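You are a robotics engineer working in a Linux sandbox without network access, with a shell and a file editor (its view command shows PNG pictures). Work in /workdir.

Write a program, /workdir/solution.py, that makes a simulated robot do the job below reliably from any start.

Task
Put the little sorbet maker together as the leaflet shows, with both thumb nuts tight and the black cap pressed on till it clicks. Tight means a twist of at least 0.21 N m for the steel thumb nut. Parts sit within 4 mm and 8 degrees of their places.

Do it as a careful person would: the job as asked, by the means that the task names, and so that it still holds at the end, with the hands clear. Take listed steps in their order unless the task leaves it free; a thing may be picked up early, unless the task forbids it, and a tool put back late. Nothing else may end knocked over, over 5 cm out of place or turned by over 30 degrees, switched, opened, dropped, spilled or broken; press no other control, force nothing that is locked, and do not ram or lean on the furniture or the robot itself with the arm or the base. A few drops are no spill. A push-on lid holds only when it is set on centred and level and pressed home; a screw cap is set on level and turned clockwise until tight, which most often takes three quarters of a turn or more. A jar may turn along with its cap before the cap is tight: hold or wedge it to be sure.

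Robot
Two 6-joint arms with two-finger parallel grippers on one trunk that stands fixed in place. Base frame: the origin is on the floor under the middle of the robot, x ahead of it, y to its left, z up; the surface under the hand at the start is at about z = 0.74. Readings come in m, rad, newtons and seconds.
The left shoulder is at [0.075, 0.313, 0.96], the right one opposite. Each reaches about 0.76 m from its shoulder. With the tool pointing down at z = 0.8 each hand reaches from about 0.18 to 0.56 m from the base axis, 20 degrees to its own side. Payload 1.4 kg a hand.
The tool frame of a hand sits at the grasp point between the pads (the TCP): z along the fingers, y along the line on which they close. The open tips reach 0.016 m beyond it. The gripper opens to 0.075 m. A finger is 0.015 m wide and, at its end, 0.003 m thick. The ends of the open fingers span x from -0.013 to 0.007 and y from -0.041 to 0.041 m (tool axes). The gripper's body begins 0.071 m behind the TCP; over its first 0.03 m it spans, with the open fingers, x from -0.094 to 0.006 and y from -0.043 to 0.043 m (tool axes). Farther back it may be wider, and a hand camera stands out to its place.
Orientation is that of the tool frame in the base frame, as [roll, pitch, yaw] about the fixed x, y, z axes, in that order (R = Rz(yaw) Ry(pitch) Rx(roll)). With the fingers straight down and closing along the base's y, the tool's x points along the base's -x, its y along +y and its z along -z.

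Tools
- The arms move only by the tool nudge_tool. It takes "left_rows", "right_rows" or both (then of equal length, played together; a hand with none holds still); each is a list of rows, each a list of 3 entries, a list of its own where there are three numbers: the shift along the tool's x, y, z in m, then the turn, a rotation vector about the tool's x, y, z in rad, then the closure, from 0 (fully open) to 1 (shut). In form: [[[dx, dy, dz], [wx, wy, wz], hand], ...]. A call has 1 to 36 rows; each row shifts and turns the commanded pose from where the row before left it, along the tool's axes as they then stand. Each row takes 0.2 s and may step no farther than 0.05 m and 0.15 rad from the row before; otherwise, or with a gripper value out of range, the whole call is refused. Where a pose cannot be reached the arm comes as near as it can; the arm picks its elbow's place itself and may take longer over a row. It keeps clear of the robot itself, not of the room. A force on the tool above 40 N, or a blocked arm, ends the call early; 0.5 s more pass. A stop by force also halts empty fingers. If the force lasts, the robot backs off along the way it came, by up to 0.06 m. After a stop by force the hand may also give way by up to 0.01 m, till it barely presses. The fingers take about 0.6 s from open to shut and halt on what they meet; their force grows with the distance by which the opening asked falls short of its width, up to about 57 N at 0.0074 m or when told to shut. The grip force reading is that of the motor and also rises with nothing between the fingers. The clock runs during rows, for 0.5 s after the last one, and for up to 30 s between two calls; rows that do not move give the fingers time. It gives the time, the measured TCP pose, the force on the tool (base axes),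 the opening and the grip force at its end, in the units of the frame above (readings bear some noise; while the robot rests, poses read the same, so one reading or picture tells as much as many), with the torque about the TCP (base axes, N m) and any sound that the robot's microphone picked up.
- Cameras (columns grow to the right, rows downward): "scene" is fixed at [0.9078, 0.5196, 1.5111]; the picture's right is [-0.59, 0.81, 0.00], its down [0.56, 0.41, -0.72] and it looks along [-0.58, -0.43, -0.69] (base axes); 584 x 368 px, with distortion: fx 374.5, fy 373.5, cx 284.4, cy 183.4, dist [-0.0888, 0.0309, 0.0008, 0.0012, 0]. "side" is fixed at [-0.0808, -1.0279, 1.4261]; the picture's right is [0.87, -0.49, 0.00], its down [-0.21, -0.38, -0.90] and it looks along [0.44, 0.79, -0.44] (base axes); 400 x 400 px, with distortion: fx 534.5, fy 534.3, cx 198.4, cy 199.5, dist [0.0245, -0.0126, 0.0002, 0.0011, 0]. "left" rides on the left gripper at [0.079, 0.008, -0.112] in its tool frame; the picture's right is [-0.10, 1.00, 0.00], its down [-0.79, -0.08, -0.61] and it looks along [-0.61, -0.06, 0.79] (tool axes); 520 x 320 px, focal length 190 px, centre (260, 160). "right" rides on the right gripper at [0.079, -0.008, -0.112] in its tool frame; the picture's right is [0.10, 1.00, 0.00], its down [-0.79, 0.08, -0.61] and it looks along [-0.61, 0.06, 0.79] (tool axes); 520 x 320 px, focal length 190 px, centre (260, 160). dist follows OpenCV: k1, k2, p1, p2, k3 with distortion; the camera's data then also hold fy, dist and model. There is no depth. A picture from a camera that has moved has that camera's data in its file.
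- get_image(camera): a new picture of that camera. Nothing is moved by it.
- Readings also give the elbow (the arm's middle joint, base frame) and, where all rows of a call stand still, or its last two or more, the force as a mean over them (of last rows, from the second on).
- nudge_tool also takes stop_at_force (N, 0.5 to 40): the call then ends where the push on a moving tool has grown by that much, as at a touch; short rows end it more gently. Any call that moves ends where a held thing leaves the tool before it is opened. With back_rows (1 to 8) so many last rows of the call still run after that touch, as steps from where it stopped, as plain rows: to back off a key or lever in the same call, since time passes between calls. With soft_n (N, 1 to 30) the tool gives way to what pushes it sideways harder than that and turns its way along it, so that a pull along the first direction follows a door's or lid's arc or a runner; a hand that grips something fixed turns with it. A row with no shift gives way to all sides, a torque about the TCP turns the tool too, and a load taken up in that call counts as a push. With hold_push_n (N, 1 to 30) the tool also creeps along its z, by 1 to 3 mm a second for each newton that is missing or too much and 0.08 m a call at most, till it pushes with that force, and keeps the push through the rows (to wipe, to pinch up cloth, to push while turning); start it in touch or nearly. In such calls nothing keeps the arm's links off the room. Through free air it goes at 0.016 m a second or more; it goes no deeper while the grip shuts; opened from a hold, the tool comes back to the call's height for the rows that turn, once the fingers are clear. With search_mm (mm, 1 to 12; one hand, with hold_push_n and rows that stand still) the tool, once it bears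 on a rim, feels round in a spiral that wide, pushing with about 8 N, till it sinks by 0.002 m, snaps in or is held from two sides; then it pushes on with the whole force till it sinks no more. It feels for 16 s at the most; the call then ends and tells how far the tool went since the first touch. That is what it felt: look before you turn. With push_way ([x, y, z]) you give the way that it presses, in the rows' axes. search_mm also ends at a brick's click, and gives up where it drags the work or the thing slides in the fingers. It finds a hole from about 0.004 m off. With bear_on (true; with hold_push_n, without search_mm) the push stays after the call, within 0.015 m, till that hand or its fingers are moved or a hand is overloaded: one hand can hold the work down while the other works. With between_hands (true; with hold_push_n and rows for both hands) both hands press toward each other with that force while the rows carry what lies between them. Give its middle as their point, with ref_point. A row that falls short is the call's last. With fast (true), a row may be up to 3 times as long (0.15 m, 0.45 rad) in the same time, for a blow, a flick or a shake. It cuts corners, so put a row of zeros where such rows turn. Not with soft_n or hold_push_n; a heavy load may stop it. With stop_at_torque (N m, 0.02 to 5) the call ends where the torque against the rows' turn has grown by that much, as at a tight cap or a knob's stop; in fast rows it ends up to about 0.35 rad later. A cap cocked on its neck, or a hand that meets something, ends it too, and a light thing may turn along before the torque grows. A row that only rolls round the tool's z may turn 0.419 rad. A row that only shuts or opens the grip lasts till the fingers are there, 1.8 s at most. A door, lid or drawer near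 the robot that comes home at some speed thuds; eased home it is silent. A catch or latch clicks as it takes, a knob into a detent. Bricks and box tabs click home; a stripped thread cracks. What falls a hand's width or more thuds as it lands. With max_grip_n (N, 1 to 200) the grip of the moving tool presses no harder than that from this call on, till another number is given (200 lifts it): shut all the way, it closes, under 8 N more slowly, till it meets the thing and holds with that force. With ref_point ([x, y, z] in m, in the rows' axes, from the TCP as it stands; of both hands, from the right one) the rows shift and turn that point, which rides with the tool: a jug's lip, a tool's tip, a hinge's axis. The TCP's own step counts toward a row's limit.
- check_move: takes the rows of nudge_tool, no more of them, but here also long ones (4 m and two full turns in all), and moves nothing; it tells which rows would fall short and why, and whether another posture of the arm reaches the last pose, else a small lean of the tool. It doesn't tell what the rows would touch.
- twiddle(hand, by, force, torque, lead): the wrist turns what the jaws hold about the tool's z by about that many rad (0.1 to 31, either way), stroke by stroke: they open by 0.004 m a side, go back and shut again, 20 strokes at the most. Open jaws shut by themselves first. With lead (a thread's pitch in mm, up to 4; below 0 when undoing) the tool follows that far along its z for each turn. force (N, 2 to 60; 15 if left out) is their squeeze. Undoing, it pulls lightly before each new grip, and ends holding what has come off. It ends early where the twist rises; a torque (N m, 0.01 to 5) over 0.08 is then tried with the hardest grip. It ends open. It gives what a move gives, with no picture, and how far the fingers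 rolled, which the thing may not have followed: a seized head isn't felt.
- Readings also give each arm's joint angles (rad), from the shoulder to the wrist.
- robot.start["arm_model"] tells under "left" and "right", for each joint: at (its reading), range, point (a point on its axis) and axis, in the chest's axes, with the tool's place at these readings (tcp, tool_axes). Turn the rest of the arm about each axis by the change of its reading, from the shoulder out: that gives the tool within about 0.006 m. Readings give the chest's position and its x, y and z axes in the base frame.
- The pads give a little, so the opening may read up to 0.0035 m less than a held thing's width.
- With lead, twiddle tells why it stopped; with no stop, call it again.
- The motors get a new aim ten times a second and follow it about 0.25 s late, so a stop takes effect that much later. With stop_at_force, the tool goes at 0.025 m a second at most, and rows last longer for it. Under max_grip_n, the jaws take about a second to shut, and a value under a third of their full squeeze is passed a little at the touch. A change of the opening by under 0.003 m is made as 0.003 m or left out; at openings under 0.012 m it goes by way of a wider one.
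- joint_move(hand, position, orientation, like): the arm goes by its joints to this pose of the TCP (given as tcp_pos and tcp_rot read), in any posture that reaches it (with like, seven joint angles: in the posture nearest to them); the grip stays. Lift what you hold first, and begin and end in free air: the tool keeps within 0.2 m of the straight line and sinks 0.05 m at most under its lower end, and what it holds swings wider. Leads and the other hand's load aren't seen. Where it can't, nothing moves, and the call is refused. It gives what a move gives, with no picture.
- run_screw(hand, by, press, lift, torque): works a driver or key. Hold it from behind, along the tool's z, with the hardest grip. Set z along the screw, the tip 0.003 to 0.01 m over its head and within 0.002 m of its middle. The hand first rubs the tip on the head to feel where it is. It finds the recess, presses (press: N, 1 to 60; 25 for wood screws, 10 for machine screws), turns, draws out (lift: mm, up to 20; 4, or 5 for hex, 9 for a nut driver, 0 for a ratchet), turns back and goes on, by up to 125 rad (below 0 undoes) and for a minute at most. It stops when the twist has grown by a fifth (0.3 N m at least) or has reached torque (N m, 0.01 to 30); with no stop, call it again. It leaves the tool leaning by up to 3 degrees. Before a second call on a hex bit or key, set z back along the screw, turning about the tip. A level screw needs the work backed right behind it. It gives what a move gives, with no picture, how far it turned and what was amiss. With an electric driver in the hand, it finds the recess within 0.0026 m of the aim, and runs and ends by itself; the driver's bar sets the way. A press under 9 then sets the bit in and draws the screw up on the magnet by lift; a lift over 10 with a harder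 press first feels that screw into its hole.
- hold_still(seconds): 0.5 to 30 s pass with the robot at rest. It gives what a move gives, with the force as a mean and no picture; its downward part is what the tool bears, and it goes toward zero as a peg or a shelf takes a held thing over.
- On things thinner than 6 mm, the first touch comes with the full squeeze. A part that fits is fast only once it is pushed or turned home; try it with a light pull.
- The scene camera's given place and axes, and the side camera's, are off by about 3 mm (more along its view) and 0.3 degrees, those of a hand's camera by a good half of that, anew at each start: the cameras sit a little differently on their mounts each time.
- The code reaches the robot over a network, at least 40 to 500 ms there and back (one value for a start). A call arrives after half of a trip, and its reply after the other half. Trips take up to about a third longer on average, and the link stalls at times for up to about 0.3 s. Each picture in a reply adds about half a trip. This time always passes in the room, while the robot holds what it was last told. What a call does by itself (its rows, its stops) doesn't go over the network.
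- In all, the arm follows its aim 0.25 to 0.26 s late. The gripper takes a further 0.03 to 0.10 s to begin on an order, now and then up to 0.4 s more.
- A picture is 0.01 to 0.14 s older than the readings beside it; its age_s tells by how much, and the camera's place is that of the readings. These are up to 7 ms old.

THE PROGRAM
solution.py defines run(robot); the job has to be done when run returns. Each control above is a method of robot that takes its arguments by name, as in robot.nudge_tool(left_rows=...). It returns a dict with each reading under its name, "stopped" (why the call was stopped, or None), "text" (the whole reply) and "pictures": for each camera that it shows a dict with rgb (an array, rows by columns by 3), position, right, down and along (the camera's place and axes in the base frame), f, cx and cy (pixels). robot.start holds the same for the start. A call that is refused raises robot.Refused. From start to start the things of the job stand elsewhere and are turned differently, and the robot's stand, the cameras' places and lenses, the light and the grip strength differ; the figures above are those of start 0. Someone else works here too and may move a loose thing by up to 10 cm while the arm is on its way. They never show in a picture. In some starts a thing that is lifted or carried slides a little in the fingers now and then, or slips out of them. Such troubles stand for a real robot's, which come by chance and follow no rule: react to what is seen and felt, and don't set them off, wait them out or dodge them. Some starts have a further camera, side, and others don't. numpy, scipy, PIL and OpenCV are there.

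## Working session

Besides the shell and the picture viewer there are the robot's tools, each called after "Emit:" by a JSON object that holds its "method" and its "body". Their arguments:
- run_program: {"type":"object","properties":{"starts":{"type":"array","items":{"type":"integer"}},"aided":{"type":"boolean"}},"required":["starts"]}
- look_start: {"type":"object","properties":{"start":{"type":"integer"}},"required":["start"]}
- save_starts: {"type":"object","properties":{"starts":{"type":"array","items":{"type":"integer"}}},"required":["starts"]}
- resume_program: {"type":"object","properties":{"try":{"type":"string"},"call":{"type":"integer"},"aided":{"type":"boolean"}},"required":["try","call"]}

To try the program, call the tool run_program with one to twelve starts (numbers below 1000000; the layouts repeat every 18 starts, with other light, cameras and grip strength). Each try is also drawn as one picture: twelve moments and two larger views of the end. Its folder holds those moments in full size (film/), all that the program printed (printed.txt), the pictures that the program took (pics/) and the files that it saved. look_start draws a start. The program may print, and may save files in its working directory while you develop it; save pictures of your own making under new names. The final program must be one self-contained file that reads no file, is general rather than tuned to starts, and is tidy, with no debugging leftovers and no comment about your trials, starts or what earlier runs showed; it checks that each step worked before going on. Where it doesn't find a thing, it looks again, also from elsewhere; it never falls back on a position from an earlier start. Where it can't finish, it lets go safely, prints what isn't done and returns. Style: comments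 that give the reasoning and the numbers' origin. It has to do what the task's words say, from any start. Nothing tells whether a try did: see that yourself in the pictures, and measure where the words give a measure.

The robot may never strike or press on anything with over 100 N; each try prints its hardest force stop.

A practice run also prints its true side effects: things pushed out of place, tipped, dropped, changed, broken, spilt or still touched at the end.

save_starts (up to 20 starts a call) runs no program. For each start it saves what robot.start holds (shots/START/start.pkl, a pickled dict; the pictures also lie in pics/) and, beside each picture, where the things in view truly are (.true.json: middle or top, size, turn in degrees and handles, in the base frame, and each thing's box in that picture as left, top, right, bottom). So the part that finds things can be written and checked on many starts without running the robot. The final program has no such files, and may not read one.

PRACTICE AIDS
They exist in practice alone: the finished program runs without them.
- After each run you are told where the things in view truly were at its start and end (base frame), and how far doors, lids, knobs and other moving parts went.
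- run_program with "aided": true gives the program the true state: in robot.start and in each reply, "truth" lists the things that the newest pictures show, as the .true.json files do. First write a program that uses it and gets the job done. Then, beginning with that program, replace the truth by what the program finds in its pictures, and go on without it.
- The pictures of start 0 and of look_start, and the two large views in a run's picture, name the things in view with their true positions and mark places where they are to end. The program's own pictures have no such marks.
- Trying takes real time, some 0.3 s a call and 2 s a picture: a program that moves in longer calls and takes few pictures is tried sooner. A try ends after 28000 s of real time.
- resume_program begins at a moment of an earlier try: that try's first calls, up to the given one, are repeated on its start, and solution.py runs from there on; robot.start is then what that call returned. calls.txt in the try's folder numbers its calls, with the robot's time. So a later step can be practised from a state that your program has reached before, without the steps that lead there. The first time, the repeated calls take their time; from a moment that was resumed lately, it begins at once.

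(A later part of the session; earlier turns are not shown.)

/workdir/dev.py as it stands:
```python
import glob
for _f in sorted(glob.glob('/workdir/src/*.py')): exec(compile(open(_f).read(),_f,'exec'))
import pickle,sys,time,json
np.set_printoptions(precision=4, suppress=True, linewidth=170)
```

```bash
        print('  lifted', fmt(difference(arm.pose, T)), arm.opening, fmt(arm.force, 1))  #dbg
        if arm.pose[2, 3] < T[2, 3] - 0.012:
            body = self.release(arm, arm.opening + SLACK)
            body.lost = True
            raise Trouble(f"the {body.shape.name} is stuck")

    def release(self, arm, opening):
        """Let go of the held part and raise the fingers clear of it; returns the part."""
        body = arm.held
        body.pose = arm.pose @ arm.grip
        arm.held, arm.load = None, NO_LOAD
        arm.freeze()
        arm.play_rows(arm.rows([arm.goal]) + arm.finger_rows(opening))
        T = arm.target
        arm.run(arm.straight(shift(way_in(T) * hover_height(body, T)) @ T, 0.008))
        return body

    def set_down(self, move):
        """Put the held part on the table."""
        arm, body = move.arm, move.body
        print('  set down', fmt(move.goal[:3, 3]), round(heading(move.goal) / DEG), round(tilt(move.goal) / DEG))  #dbg
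        self.park(self.other(arm))
        self.travel(arm, arm.reach(shift(0, 0, LIFT) @ move.goal @ inv(arm.grip)))
        arm.run(arm.straight(shift(0, 0, -0.003) @ move.goal @ inv(arm.grip), 0.004))
        self.release(arm, move.opening)
        body.pose = move.goal
        self.sighted([self.look(arm)], body)

    # ---- Measuring a part against the pail, with both hands' cameras ----
    def loosen(self, body, expected, spread):
        """The bodies for a fit: body, the pail about where it is, and its contents where they sit in it."""
        pail = self.part(PAIL)
        pail.expected, pail.spread = upright(pail.position, heading(pail.pose)), [0.002] * 3 + [0.003, 0.003, 0.01]
        body.expected, body.spread = expected, spread
        return [body, *self.assembled]

    def bring_observer(self, fitting):
        """Put the other hand's camera where it best tells how the held part lies to what it has to meet."""
        arm, step, observer = fitting.arm, fitting.step, self.other(fitting.arm)
        shape, height, _ = max(step.entries, key=lambda entry: entry[2])
        postures = [arm.reach(fitting.hand(*place)) for place in ((shape, height + HOVER), (PAIL, step.top), (PAIL, step.height))]
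        others = self.but(arm.held, *self.assembled)
        own, hand = self.imagine(arm, postures[0]), arm_as_body(arm)
        own.blockers, hand.pose = [], own.tool
        bodies = self.loosen(Body(step.shape, own.tool @ arm.grip), own.tool @ arm.grip, [0.003] * 3 + [0.04] * 3)
        # How the probes shift against the target when the cameras and the bodies move; height matters less.
        probes, target = apply(bodies[0].pose, step.probes), bodies.index(self.part(shape))
        J = np.zeros((len(probes), 2 + len(bodies), 3, 6))
        for k, sign in ((0, 1), (target, -1)):
            J[:, 2 + k] = [sign * carried(probe - bodies[k].position)[:3] * [[1], [1], [0.4]] for probe in probes]
        J = J.swapaxes(1, 2).reshape(3 * len(probes), -1)
        centre, room = probes.mean(0), self.room(observer, postures=[arm.q, *postures])
        options = [view for view in self.lookouts(observer, centre, room, 140, 0.45)
                   if unit(view.camera[:3, 3] - centre)[2] > 0.15][:60]
        if not options:
            raise Trouble(f"the {observer.side} hand finds no place to watch from")
        options[0].spread = LOOSE_VIEW
        known = prior_equations([own, options[0]], bodies, np.zeros((2, 6)))[0]
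        index = np.r_[0:6, 12:len(known)]
        known[np.ix_(index, index)] += 0.03 * edge_equations([own], bodies, others, 1)[0]

        def doubt(view):
            view.blockers, H = [hand], known.copy()
            H[6:, 6:] += 0.03 * edge_equations([view], bodies, others, 1)[0]
            return np.trace(J @ np.linalg.solve(H, J.T))

        best = min(options, key=doubt)
        print('  observer options', len(options), best.q.round(2), fmt(best.camera[:3, 3] - centre), fmt(np.sqrt(doubt(best) / len(probes))))  #dbg
        self.travel(observer, best.q)

    def watch(self, arm):
        """Pictures of the pail from both hands; the working hand's camera sets the frame."""
        own = self.look(arm)
        self.sighted([own], self.part(PAIL))
        side = self.look(self.other(arm))
        register(side, self.assembled, self.but(*self.assembled))
        side.spread = 2 * VIEW_SPREAD
        return [own, side]

    def measure(self, views, body, expected, lean, guesses):
        """Fit a part together with the pail and its contents; returns the guess that fits clearly better, if any."""
        pail, others = self.part(PAIL), self.but(body, *self.assembled)
        better = reconsider(views, body, guesses, self.assembled + others)
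        if better is not None:
            body.pose = expected = better
        views[1].spread = LOOSE_VIEW
        bodies = self.loosen(body, expected, [0.002] * 3 + [lean] * 3)
        old = [b.pose for b in bodies]  #dbg
        cameras = fit(views, bodies, others, trust=0.1)
        for b, o in zip(bodies, old): print('  measured', b.shape.name, fmt(difference(b.pose, o)), round(b.score, 2), round(b.seen), fmt(difference(inv(pail.pose) @ b.pose, np.eye(4))) if b is not pail else (fmt(b.position), fmt(tilt(b.pose)), fmt(views[1].rest)), 'SWITCHED' * (b is body and better is not None)) if b.seen > 10 else 0  #dbg
        record(views, bodies, others, cameras)  #dbg
        if pail.score < 0.38:
            pail.lost = True
            raise Trouble("the pail is not where it was")
        return better

    def measure_held(self, arm):
        """See how the part sits in the fingers, in which it may have slid."""
        views, body = self.watch(arm), arm.held
        tool = views[0].tool
        # A small part's lean hardly shows, so it is taken to change less.
        slid = self.measure(views, body, tool @ arm.first_grip, 0.012 if body.shape in (NUT, CAP, LID) else 0.02,
                            tool @ slides(body.shape) @ arm.grip)
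        arm.grip = inv(tool) @ body.pose
        if slid is not None:
            arm.first_grip = inv(tool) @ slid

    def check_seat(self, fitting, body):
        """See that a part that was let go sits right."""
        step, views = fitting.step, self.watch(fitting.arm)
        x, y, yaw = grid([step.play + MM] * 2 + [0.005 * (body.shape.folds > 0)], 0.5 * MM).T
        guesses = shift(np.c_[x, y, 0 * x]) @ fitting.at(PAIL, step.height) @ spin(2, yaw * (30 if step.keyed else 100))
        self.measure(views, body, body.pose, 0.04, guesses)
        body.lost = body.score < 0.35
        if body.lost or not self.adopt(body, step):
            body.lost = body.score < 0.5 or step.pinned
            raise Trouble(f"the {body.shape.name} does not sit right")

    def adopt(self, body, step):
        """Tells if a part is in its seat; if so, it is from now on fitted as riding on the pail."""
        rest = inv(self.part(PAIL).pose) @ body.pose
        miss = min((difference(rest, seat) for seat in step.seats), key=lambda miss: norm(miss[3:]))
        off, lean = norm(miss[:2]), norm(miss[3:] * [1, 1, step.keyed])
        print('  adopt?', fmt(miss)) if off < 0.03 else 0  #dbg
        # What is round a pin cannot be off it, however it seems to sit. Another part that has caught on
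        # something is 7 mm high at the least; the crank sags by 4 degrees.
        if not (off < 0.008 and -0.011 < miss[2] < 0.0045 and lean < 25 * DEG if step.pinned
                else off < step.play + 0.003 and abs(miss[2]) < 0.0035 and lean < 7.5 * DEG):
            return False
        position = step.seats[0, :3, 3] + np.r_[miss[:2], 0] * min(1, step.play / off)
        if body.shape is NUT and miss[2] < -0.003:      # it has been screwed on already
            position[2] = max(rest[2, 3], BRIDGE_TOP * MM)
        body.expected = make_pose(position, rest[:3, :3]) if body.shape is CRANK else upright(position, heading(rest))
        lean = 0.015 if body.shape is CRANK else 0.002
        body.base, body.spread = self.part(PAIL), [0.3 * MM + 0.25 * step.play] * 2 + [0.4 * MM, lean, lean, 0.02]
        body.pose, self.seated[step] = body.base.pose @ body.expected, body
        self.assembled.append(body)
        # What goes over the dasher's shaft pulls it to within a millimetre of its own middle.
        if body.shape in (LID, BRIDGE, CRANK):
            dasher = self.part(DASHER)
            dasher.expected = upright(np.r_[apply(body.expected, HUB * EZ)[:2], FLOOR[DASHER] * MM], heading(dasher.expected))
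            dasher.spread = [0.7 * MM] * 2 + dasher.spread[2:]
        return True

    # ---- Fitting a part ----
    def enter(self, fitting, shape, height, play):
        """Bring the held part past one entry; tells if that worked."""
        arm = fitting.arm
        if fitting.above(shape, height) > 0.025:
            arm.run(arm.straight(fitting.hand(shape, height + HOVER + 0.012)))
        if not play:
            if fitting.step.entries[0][:2] == (shape, height):
                self.arrive(arm, fitting.hand(shape, height + HOVER), 0.012 * EZ)
            return fitting.sink(shape, height) or fitting.feel_for(shape, height)
        for _ in range(2):
            self.arrive(arm, fitting.hand(shape, height + HOVER), 0.012 * EZ)
            self.measure_held(arm)
            fitting.trim(shape, height, 0.5 * play)
            if fitting.dip(shape, height) or fitting.feel_for(shape, height):
                return True
        return False

    def seat(self, fitting):
        """Bring the held part through all entries onto its seat; tells if that worked."""
        if not all(self.enter(fitting, *entry) for entry in fitting.step.entries):
            return False
        if fitting.lower():
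            return True
        # It may only seem to be high, having slid in the fingers; or it may need a wiggle.
        self.measure_held(fitting.arm)
        if fitting.above(PAIL, fitting.step.height) > 0.003:
            fitting.rub(PAIL, fitting.step.height)
        return fitting.lower()

    def place(self, move, step):
        """Carry the held part over its place, lower it into it, let go and check it."""
        arm, fitting = move.arm, Fitting(self, move, step)
        self.park(self.other(arm))
        self.approach(arm, arm.reach(fitting.hand(PAIL, step.top)), fitting.pail)
        self.go(arm, arm.reach(fitting.hand(PAIL, step.top)))
        arm.resync()
        for _ in range(2):
            self.bring_observer(fitting)
            self.measure_held(arm)
            if self.seat(fitting):
                return self.check_seat(fitting, self.release(arm, move.width + SLACK))
            self.lift(arm, fitting.hand(PAIL, step.top))
        raise Trouble(f"the {step.shape.name} does not go in")

    def screw(self, nut):
        """Run a nut down its stud and tighten it."""
        move = plan_strokes(self.arms, self.full_room, nut, nut.base.pose @ shift(*nut.expected[:2, 3], BRIDGE_TOP * MM))
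        if not move.arm:
            raise DeadEnd("neither hand can turn a nut")
        self.reach_for(move)
        arm, strokes = move.arm, Strokes(move)
        strokes.run()
        arm.freeze()
        arm.play_rows(arm.rows([arm.goal] * 2) + arm.finger_rows(move.opening))
        middle = strokes.hand(move.sweep / 2)
        arm.run([*strokes.arc(move.sweep / 2, 0.14), *arm.reach(line(middle, shift(0, 0, hover_height(nut, middle)) @ middle))])
        if strokes.to_go > 2.5:
            nut.lost = True
            raise Trouble("a nut is tight before it is down")
        nut.expected[2, 3] = BRIDGE_TOP * MM

    def snapped(self):
        return any(word in sound for arm in self.arms for sound in arm.sounds for word in ("snap", "click"))

    def press(self, cap):
        """Push the cap down with shut fingers, harder and harder, till it snaps on."""
        move = plan_press(self.arms, self.full_room, cap)
        if not move.arm:
            raise DeadEnd("neither hand can press on the cap")
        self.reach_for(move)
        arm, force = move.arm, 0
        arm.run(arm.straight(shift(0, 0, -0.006) @ arm.target, 0.002))
        arm.freeze()
        arm.load, touch = np.r_[fingertip(arm.pose), 0], arm.pose
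        print('  touch', fmt(apply(arm.pose, arm.load[:3]) - apply(cap.pose, CAP.high * EZ)), move.bend, move.push)  #dbg
        # The arm's flex shifts the readings by 0.4 mm a newton; more than that is a slip.
        while (force < HARDEST_PRESS and arm.force[2] < 35 and not self.snapped()
               and norm(difference(arm.pose, touch)[:3]) < (6 + 0.45 * force) * MM):
            arm.run([arm.goal] * 4, np.outer(force + np.arange(1, 5), move.push))
            force += 4
            print('  press', force, fmt(difference(arm.pose, touch)), fmt(arm.force, 1))  #dbg
        arm.run([arm.goal] * 6, np.outer(force * np.linspace(0.8, 0, 6), move.push))
        arm.run(arm.straight(shift(0, 0, LIFT) @ touch))
        if not self.snapped():
            cap.lost = True
            raise Trouble("the cap has not clicked")

    # ---- Choosing what to do next ----
    def lift_for(self, body, step):
        """How far a part has to be lifted; one that has caught in the pail must go back past all entries."""
        x, y, z = apply(inv(self.part(PAIL).pose), body.position)
        return max(LIFT, step.top - z) if np.hypot(x, y) < 0.075 or z > 0.1 else LIFT

    def move_to(self, body, step, goals, rise=LIFT):
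        return plan_move(self.arms, self.full_room, body, self.lift_for(body, step), goals, rise)

    def spots(self, body, lean, count):
        return itertools.islice(free_spots(body.shape, lean, self.part(BENCH), self.but(body)), count)

    def stops(self, body, turning):
        """Lists of poses in which to set a part down on its way: standing, or still lying but turned."""
        if not turning:
            yield from self.spots(body, standing(body.shape), 8)
        elif tilt(body.pose) > 10 * DEG:
            # The hand can stand a part up if that tips its top away from the shoulder.
            for poses in self.spots(body, make_pose(np.zeros(3), body.pose[:3, :3]), 6):
                shoulder = min(SHOULDER.values(), key=lambda shoulder: norm(shoulder - poses[0, :3, 3]))
                toward = unit(poses[:, :2, 2]) @ unit((shoulder - poses[0, :3, 3])[:2]) > np.cos(20 * DEG)
                if toward.any():
                    yield poses[toward]

    def first_move(self, body, step, detours):
        """The first move of a way to the seat with up to so many stops on the table."""
        best = self.move_to(body, step, self.part(PAIL).pose @ step.seats, step.top - step.height)
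        for count in range(0 if best.arm else detours):
            for poses in self.stops(body, turning=count > 0):
                move, pose = self.move_to(body, step, poses), body.pose
                if move.arm:
                    body.pose = move.goal
                    useful, body.pose = self.first_move(body, step, count).arm, pose
                    if useful:
                        return dataclasses.replace(move, cost=move.cost + DETOUR)
        return best

    def move_held(self, arm, goals, rise):
        """The best move to one of the goals with the hold that the arm has."""
        opening, hand = arm.opening + SLACK, inv(arm.grip)
        costs = setting_costs(self.full_room(arm, opening, [arm.held]), hand[None], goals, rise)[0]
        return Move(costs.min(), arm, arm.held, arm.opening, opening, hand, goals[costs.argmin()]) if costs.min() < np.inf else Move()

    def move_aside(self, arm):
        """A move that puts the held part on the table."""
        moves = (self.move_held(arm, poses, LIFT) for poses in self.spots(arm.held, standing(arm.held.shape), 30))
        return next((move for move in moves if move.arm), Move())

    def find_lost(self, step):
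        """Look for the lost things that are in the way or are needed now."""
        for body in self.but(*(arm.held for arm in self.arms)):
            if body.lost and body.shape in TALL:
                self.locate(body)
        if step in self.seated and self.seated[step].lost:
            body = self.seated.pop(step)
            self.assembled.remove(body)
            body.base = None
        bodies = [body for body in self.things if body.shape is step.shape and body not in self.assembled]
        for body in bodies:
            # A nut that may be on its stud has to be found even if the other one is at hand.
            if body.lost and (all(each.lost for each in bodies) or body.position[2] > TABLE + 0.1):
                self.locate(body)
        return [body for body in bodies if not body.lost]

    def advance(self, step, keep_hold):
        """Make one move toward the end of a step; tells if that is reached."""
        bodies = self.find_lost(step)
        for arm in self.arms:
            if arm.held:
                onward = self.move_held(arm, self.part(PAIL).pose @ step.seats, step.top - step.height)
                aside = Move() if keep_hold and onward.arm else self.move_aside(arm)
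                if not (aside.arm or onward.arm):
                    raise DeadEnd(f"there is no room to set the {step.shape.name} down")
                self.set_down(aside) if aside.arm else self.place(onward, step)
                return False
        if step in self.seated or any(self.adopt(body, step) for body in bodies):
            if step.shape is NUT:
                self.screw(self.seated[step])
            if step.shape is CAP and not self.snapped():
                self.press(self.seated[step])
            return True
        move = min((self.first_move(body, step, 0) for body in bodies), key=lambda move: move.cost)
        if not move.arm:
            move = min((self.first_move(body, step, 2) for body in bodies), key=lambda move: move.cost)
        if not move.arm:
            raise DeadEnd(f"no way was found to take the {step.shape.name}")
        self.take(move, step)
        self.place(move, step) if move.cost < DETOUR else self.set_down(move)
        return False

    def back_off(self):
        """After a trouble: open empty fingers, and raise the hands straight up out of the work."""
        for arm in self.arms:
            if arm.held and arm.opening < EMPTY:
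                arm.held.pose = arm.pose @ arm.grip
                arm.held.lost, arm.held, arm.load = True, None, NO_LOAD
            arm.freeze()
            if not arm.held and arm.closure > 0.9:
                arm.play_rows(arm.rows([arm.goal]) + arm.finger_rows(arm.opening + SLACK))
            room = self.room(arm)
            lowest = apply(arm.pose, room.hand[:, :3])[:, 2].min()
            path = arm.solve(line(arm.target, shift(0, 0, max(self.ceiling() + 0.01 - lowest, 0)) @ arm.target), arm.play)
            arm.follow(list(itertools.takewhile(lambda q: joint_room(q) > 0.02 and room.gap(q)[0] > -0.01, path)))

    def do(self, step):
        """Work at a step till it is done; after a trouble, go on from how things then are."""
        keep_hold, reason = False, f"the {step.shape.name} cannot be held right"
        for arm in self.arms:
            arm.sounds.clear()
        for _ in range(14):
            try:
                if self.advance(step, keep_hold):
                    return
            except Trouble as trouble:
                print("Trouble:", trouble, 't', max(a.reply['t'] for a in self.arms))  #dbg
                # If only the pail has moved, the hold on the part is as good as before.
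                reason, keep_hold = trouble, self.part(PAIL).lost
                self.back_off()
        raise DeadEnd(reason)

    def finish(self):
        """Leave the work with the hands empty and clear of it."""
        for arm in sorted(self.arms, key=lambda arm: arm.held is None):
            with contextlib.suppress(Trouble, self.robot.Refused):
                if arm.held and (move := self.move_aside(arm)).arm:
                    self.set_down(move)
            with contextlib.suppress(Trouble, self.robot.Refused):
                self.park(arm)


def run(robot):
    robot = Recorder(robot)  #dbg
    job, undone = Job(robot), list(STEPS)
    try:
        job.survey()
        checkpoint(job, 'survey')  #dbg
        while undone:
            job.do(undone[0])
            checkpoint(job, f'{8 - len(undone)}{undone[0].shape.name}')  #dbg
            undone.pop(0)
    except (Trouble, DeadEnd, robot.Refused) as reason:
        print(f"Stopped, as {reason}. Not done: {'; '.join(step.text for step in undone)}.")
    except Exception: print(_tb.format_exc())  #dbg
    if job.things:
        job.finish()
    final(job)  #dbg
''')
sub('src/i_grasp.py',("FLAT = 60 * DEG\n","FLAT = 60 * DEG\nON_FLATS = 26.5 * MM    # a nut is 25 mm wide over its flats and 29 mm over its corners\n"))
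sub(p,("HOVER = 4.5 * MM\n","HOVER = 4.5 * MM\nDETOUR = 1000       # the cost of setting a part down on its way\n"))
E
grep -a "closed" runs/019_start*/log.txt | awk '{print $(NF-1)}' | sort -n | head -8 | tr '\n' ' '
```

```text
0.0037 0.0037 0.0038 0.0038 0.004 0.0042 0.0109 0.011 
```

```bash
cd /workdir && ls && wc -l src/*.py rec.py mock.py devlib.py && cat build.sh && cat rec.py
```

```text
__pycache__
ba0.py
base.py
build.sh
dev.py
devlib.py
fit0.py
kin.py
mock.py
mont.py
pics
rec.py
runs
shots
solution.py
src
src_bak1
src_bak2
src_bak3
start0
sub.py
t1.py
t10.py
t2.py
t3.py
t4.py
t5.py
t6.py
t7.py
t8.py
t9.py
tmp
up.py
   116 src/a_math.py
    73 src/b_kin.py
   190 src/c_arm.py
   231 src/d_view.py
   215 src/e_shape.py
    86 src/f_parts.py
   246 src/g_fit.py
    67 src/h_find.py
   119 src/h_plan.py
   187 src/i_grasp.py
   301 src/j_scene.py
   693 src/k_job.py
    50 rec.py
    47 mock.py
   181 devlib.py
  2802 total
#!/bin/bash
# build.sh mains... : solution.py = src/*.py + mains
cat src/*.py "$@" > solution.py; python3 -m py_compile solution.py


import pickle as _pk, time as _tm, traceback as _tb, os as _os, builtins as _bi
_LOG=[]; _SHOTS=[]
def print(*a,**k):
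    if not _LOG: _LOG.append(open('log.txt','w',buffering=1))
    _bi.print(*a,**k,file=_LOG[0])
_PARTS={'little sorbet pail':'pail','little cream can':'can','little dasher':'dasher','can lid':'lid','iron bridge':'bridge','little crank':'crank','steel thumb nut':'nut','shaft cap':'cap'}
class Recorder:
    def __init__(s, robot): s._r=robot; s.start=robot.start; s.Refused=robot.Refused; s.n=0; s.known=set(); s.f=open('log.pks','wb'); _pk.dump(robot.start,s.f)
    def __getattr__(s, name):
        def call(**kw):
            try: r=getattr(s._r,name)(**kw)
            except s.Refused as e: print('REFUSED',name,e); raise
            s.n+=1; _pk.dump((name,kw,r),s.f); s.f.flush()
            if name=='get_image':
                for t in r.get('truth',[]):
                    key=(t['name'],tuple(t['centre']),t['yaw'],t['tilt'])
                    if t['name'] in _PARTS and key not in s.known:
                        s.known.add(key); print('      T',s.n,_PARTS[t['name']],t['centre'],t['yaw'],t['tilt'],t['foot_top_z'])
            return r
        return call
_SH={s.name:s for s in (BENCH,PAIL,CAN,DASHER,LID,BRIDGE,NUT,CRANK,CAP,UNSEEN.shape)}
_CL={c.__name__:c for c in (Arm,Body,View,Move,Shape,Job,Fitting,Step)}
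class _P(_pk.Pickler):
    def persistent_id(s,o):
        if isinstance(o,Recorder): return ('robot',)
        if isinstance(o,Shape) and _SH.get(o.name) is o: return ('shape',o.name)
        if isinstance(o,type) and _CL.get(o.__name__) is o: return ('class',o.__name__)
def _load(path,robot=None):
    class U(_pk.Unpickler):
        def persistent_load(s,p): return robot if p[0]=='robot' else _SH[p[1]] if p[0]=='shape' else _CL[p[1]]
    return U(open(path,'rb')).load()
def _light(v):
    v=copy.copy(v); v.field=v.tints=v.colour=None; return v
def record(views,bodies,others,cameras=None):
    if not _SHOTS: _SHOTS.append(open('shots.pks','wb')); _SHOTS.append(0)
    views=[_light(v) for v in views[-4:]]
    for v in views:
        v.arm=copy.copy(v.arm); v.arm.reply=v.arm.held=None; v.rgb=cv2.imencode('.png',v.rgb)[1]; v.clear=cv2.imencode('.png',v.clear)[1]
    _P(_SHOTS[0]).dump((views,bodies,others,cameras)); _SHOTS[0].flush(); _SHOTS[1]+=1
    _LOG[0].write('[%d]'%(_SHOTS[1]-1))
def checkpoint(job,tag,*more):
    job.calls=job.robot.n; job.more=more; keep=job.last_view; job.last_view={a:_light(v) for a,v in keep.items()}
    _P(open(f'state_{tag}.pkl','wb')).dump(job); job.last_view=keep
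    print('== checkpoint',tag,'call',job.robot.n,'t',max(a.reply['t'] for a in job.arms),'real %.0f'%(_tm.time()-_T0))
def restore(robot,path):
    job=_load(path,robot); robot.n=job.calls
    return job
_T0=_tm.time()
```

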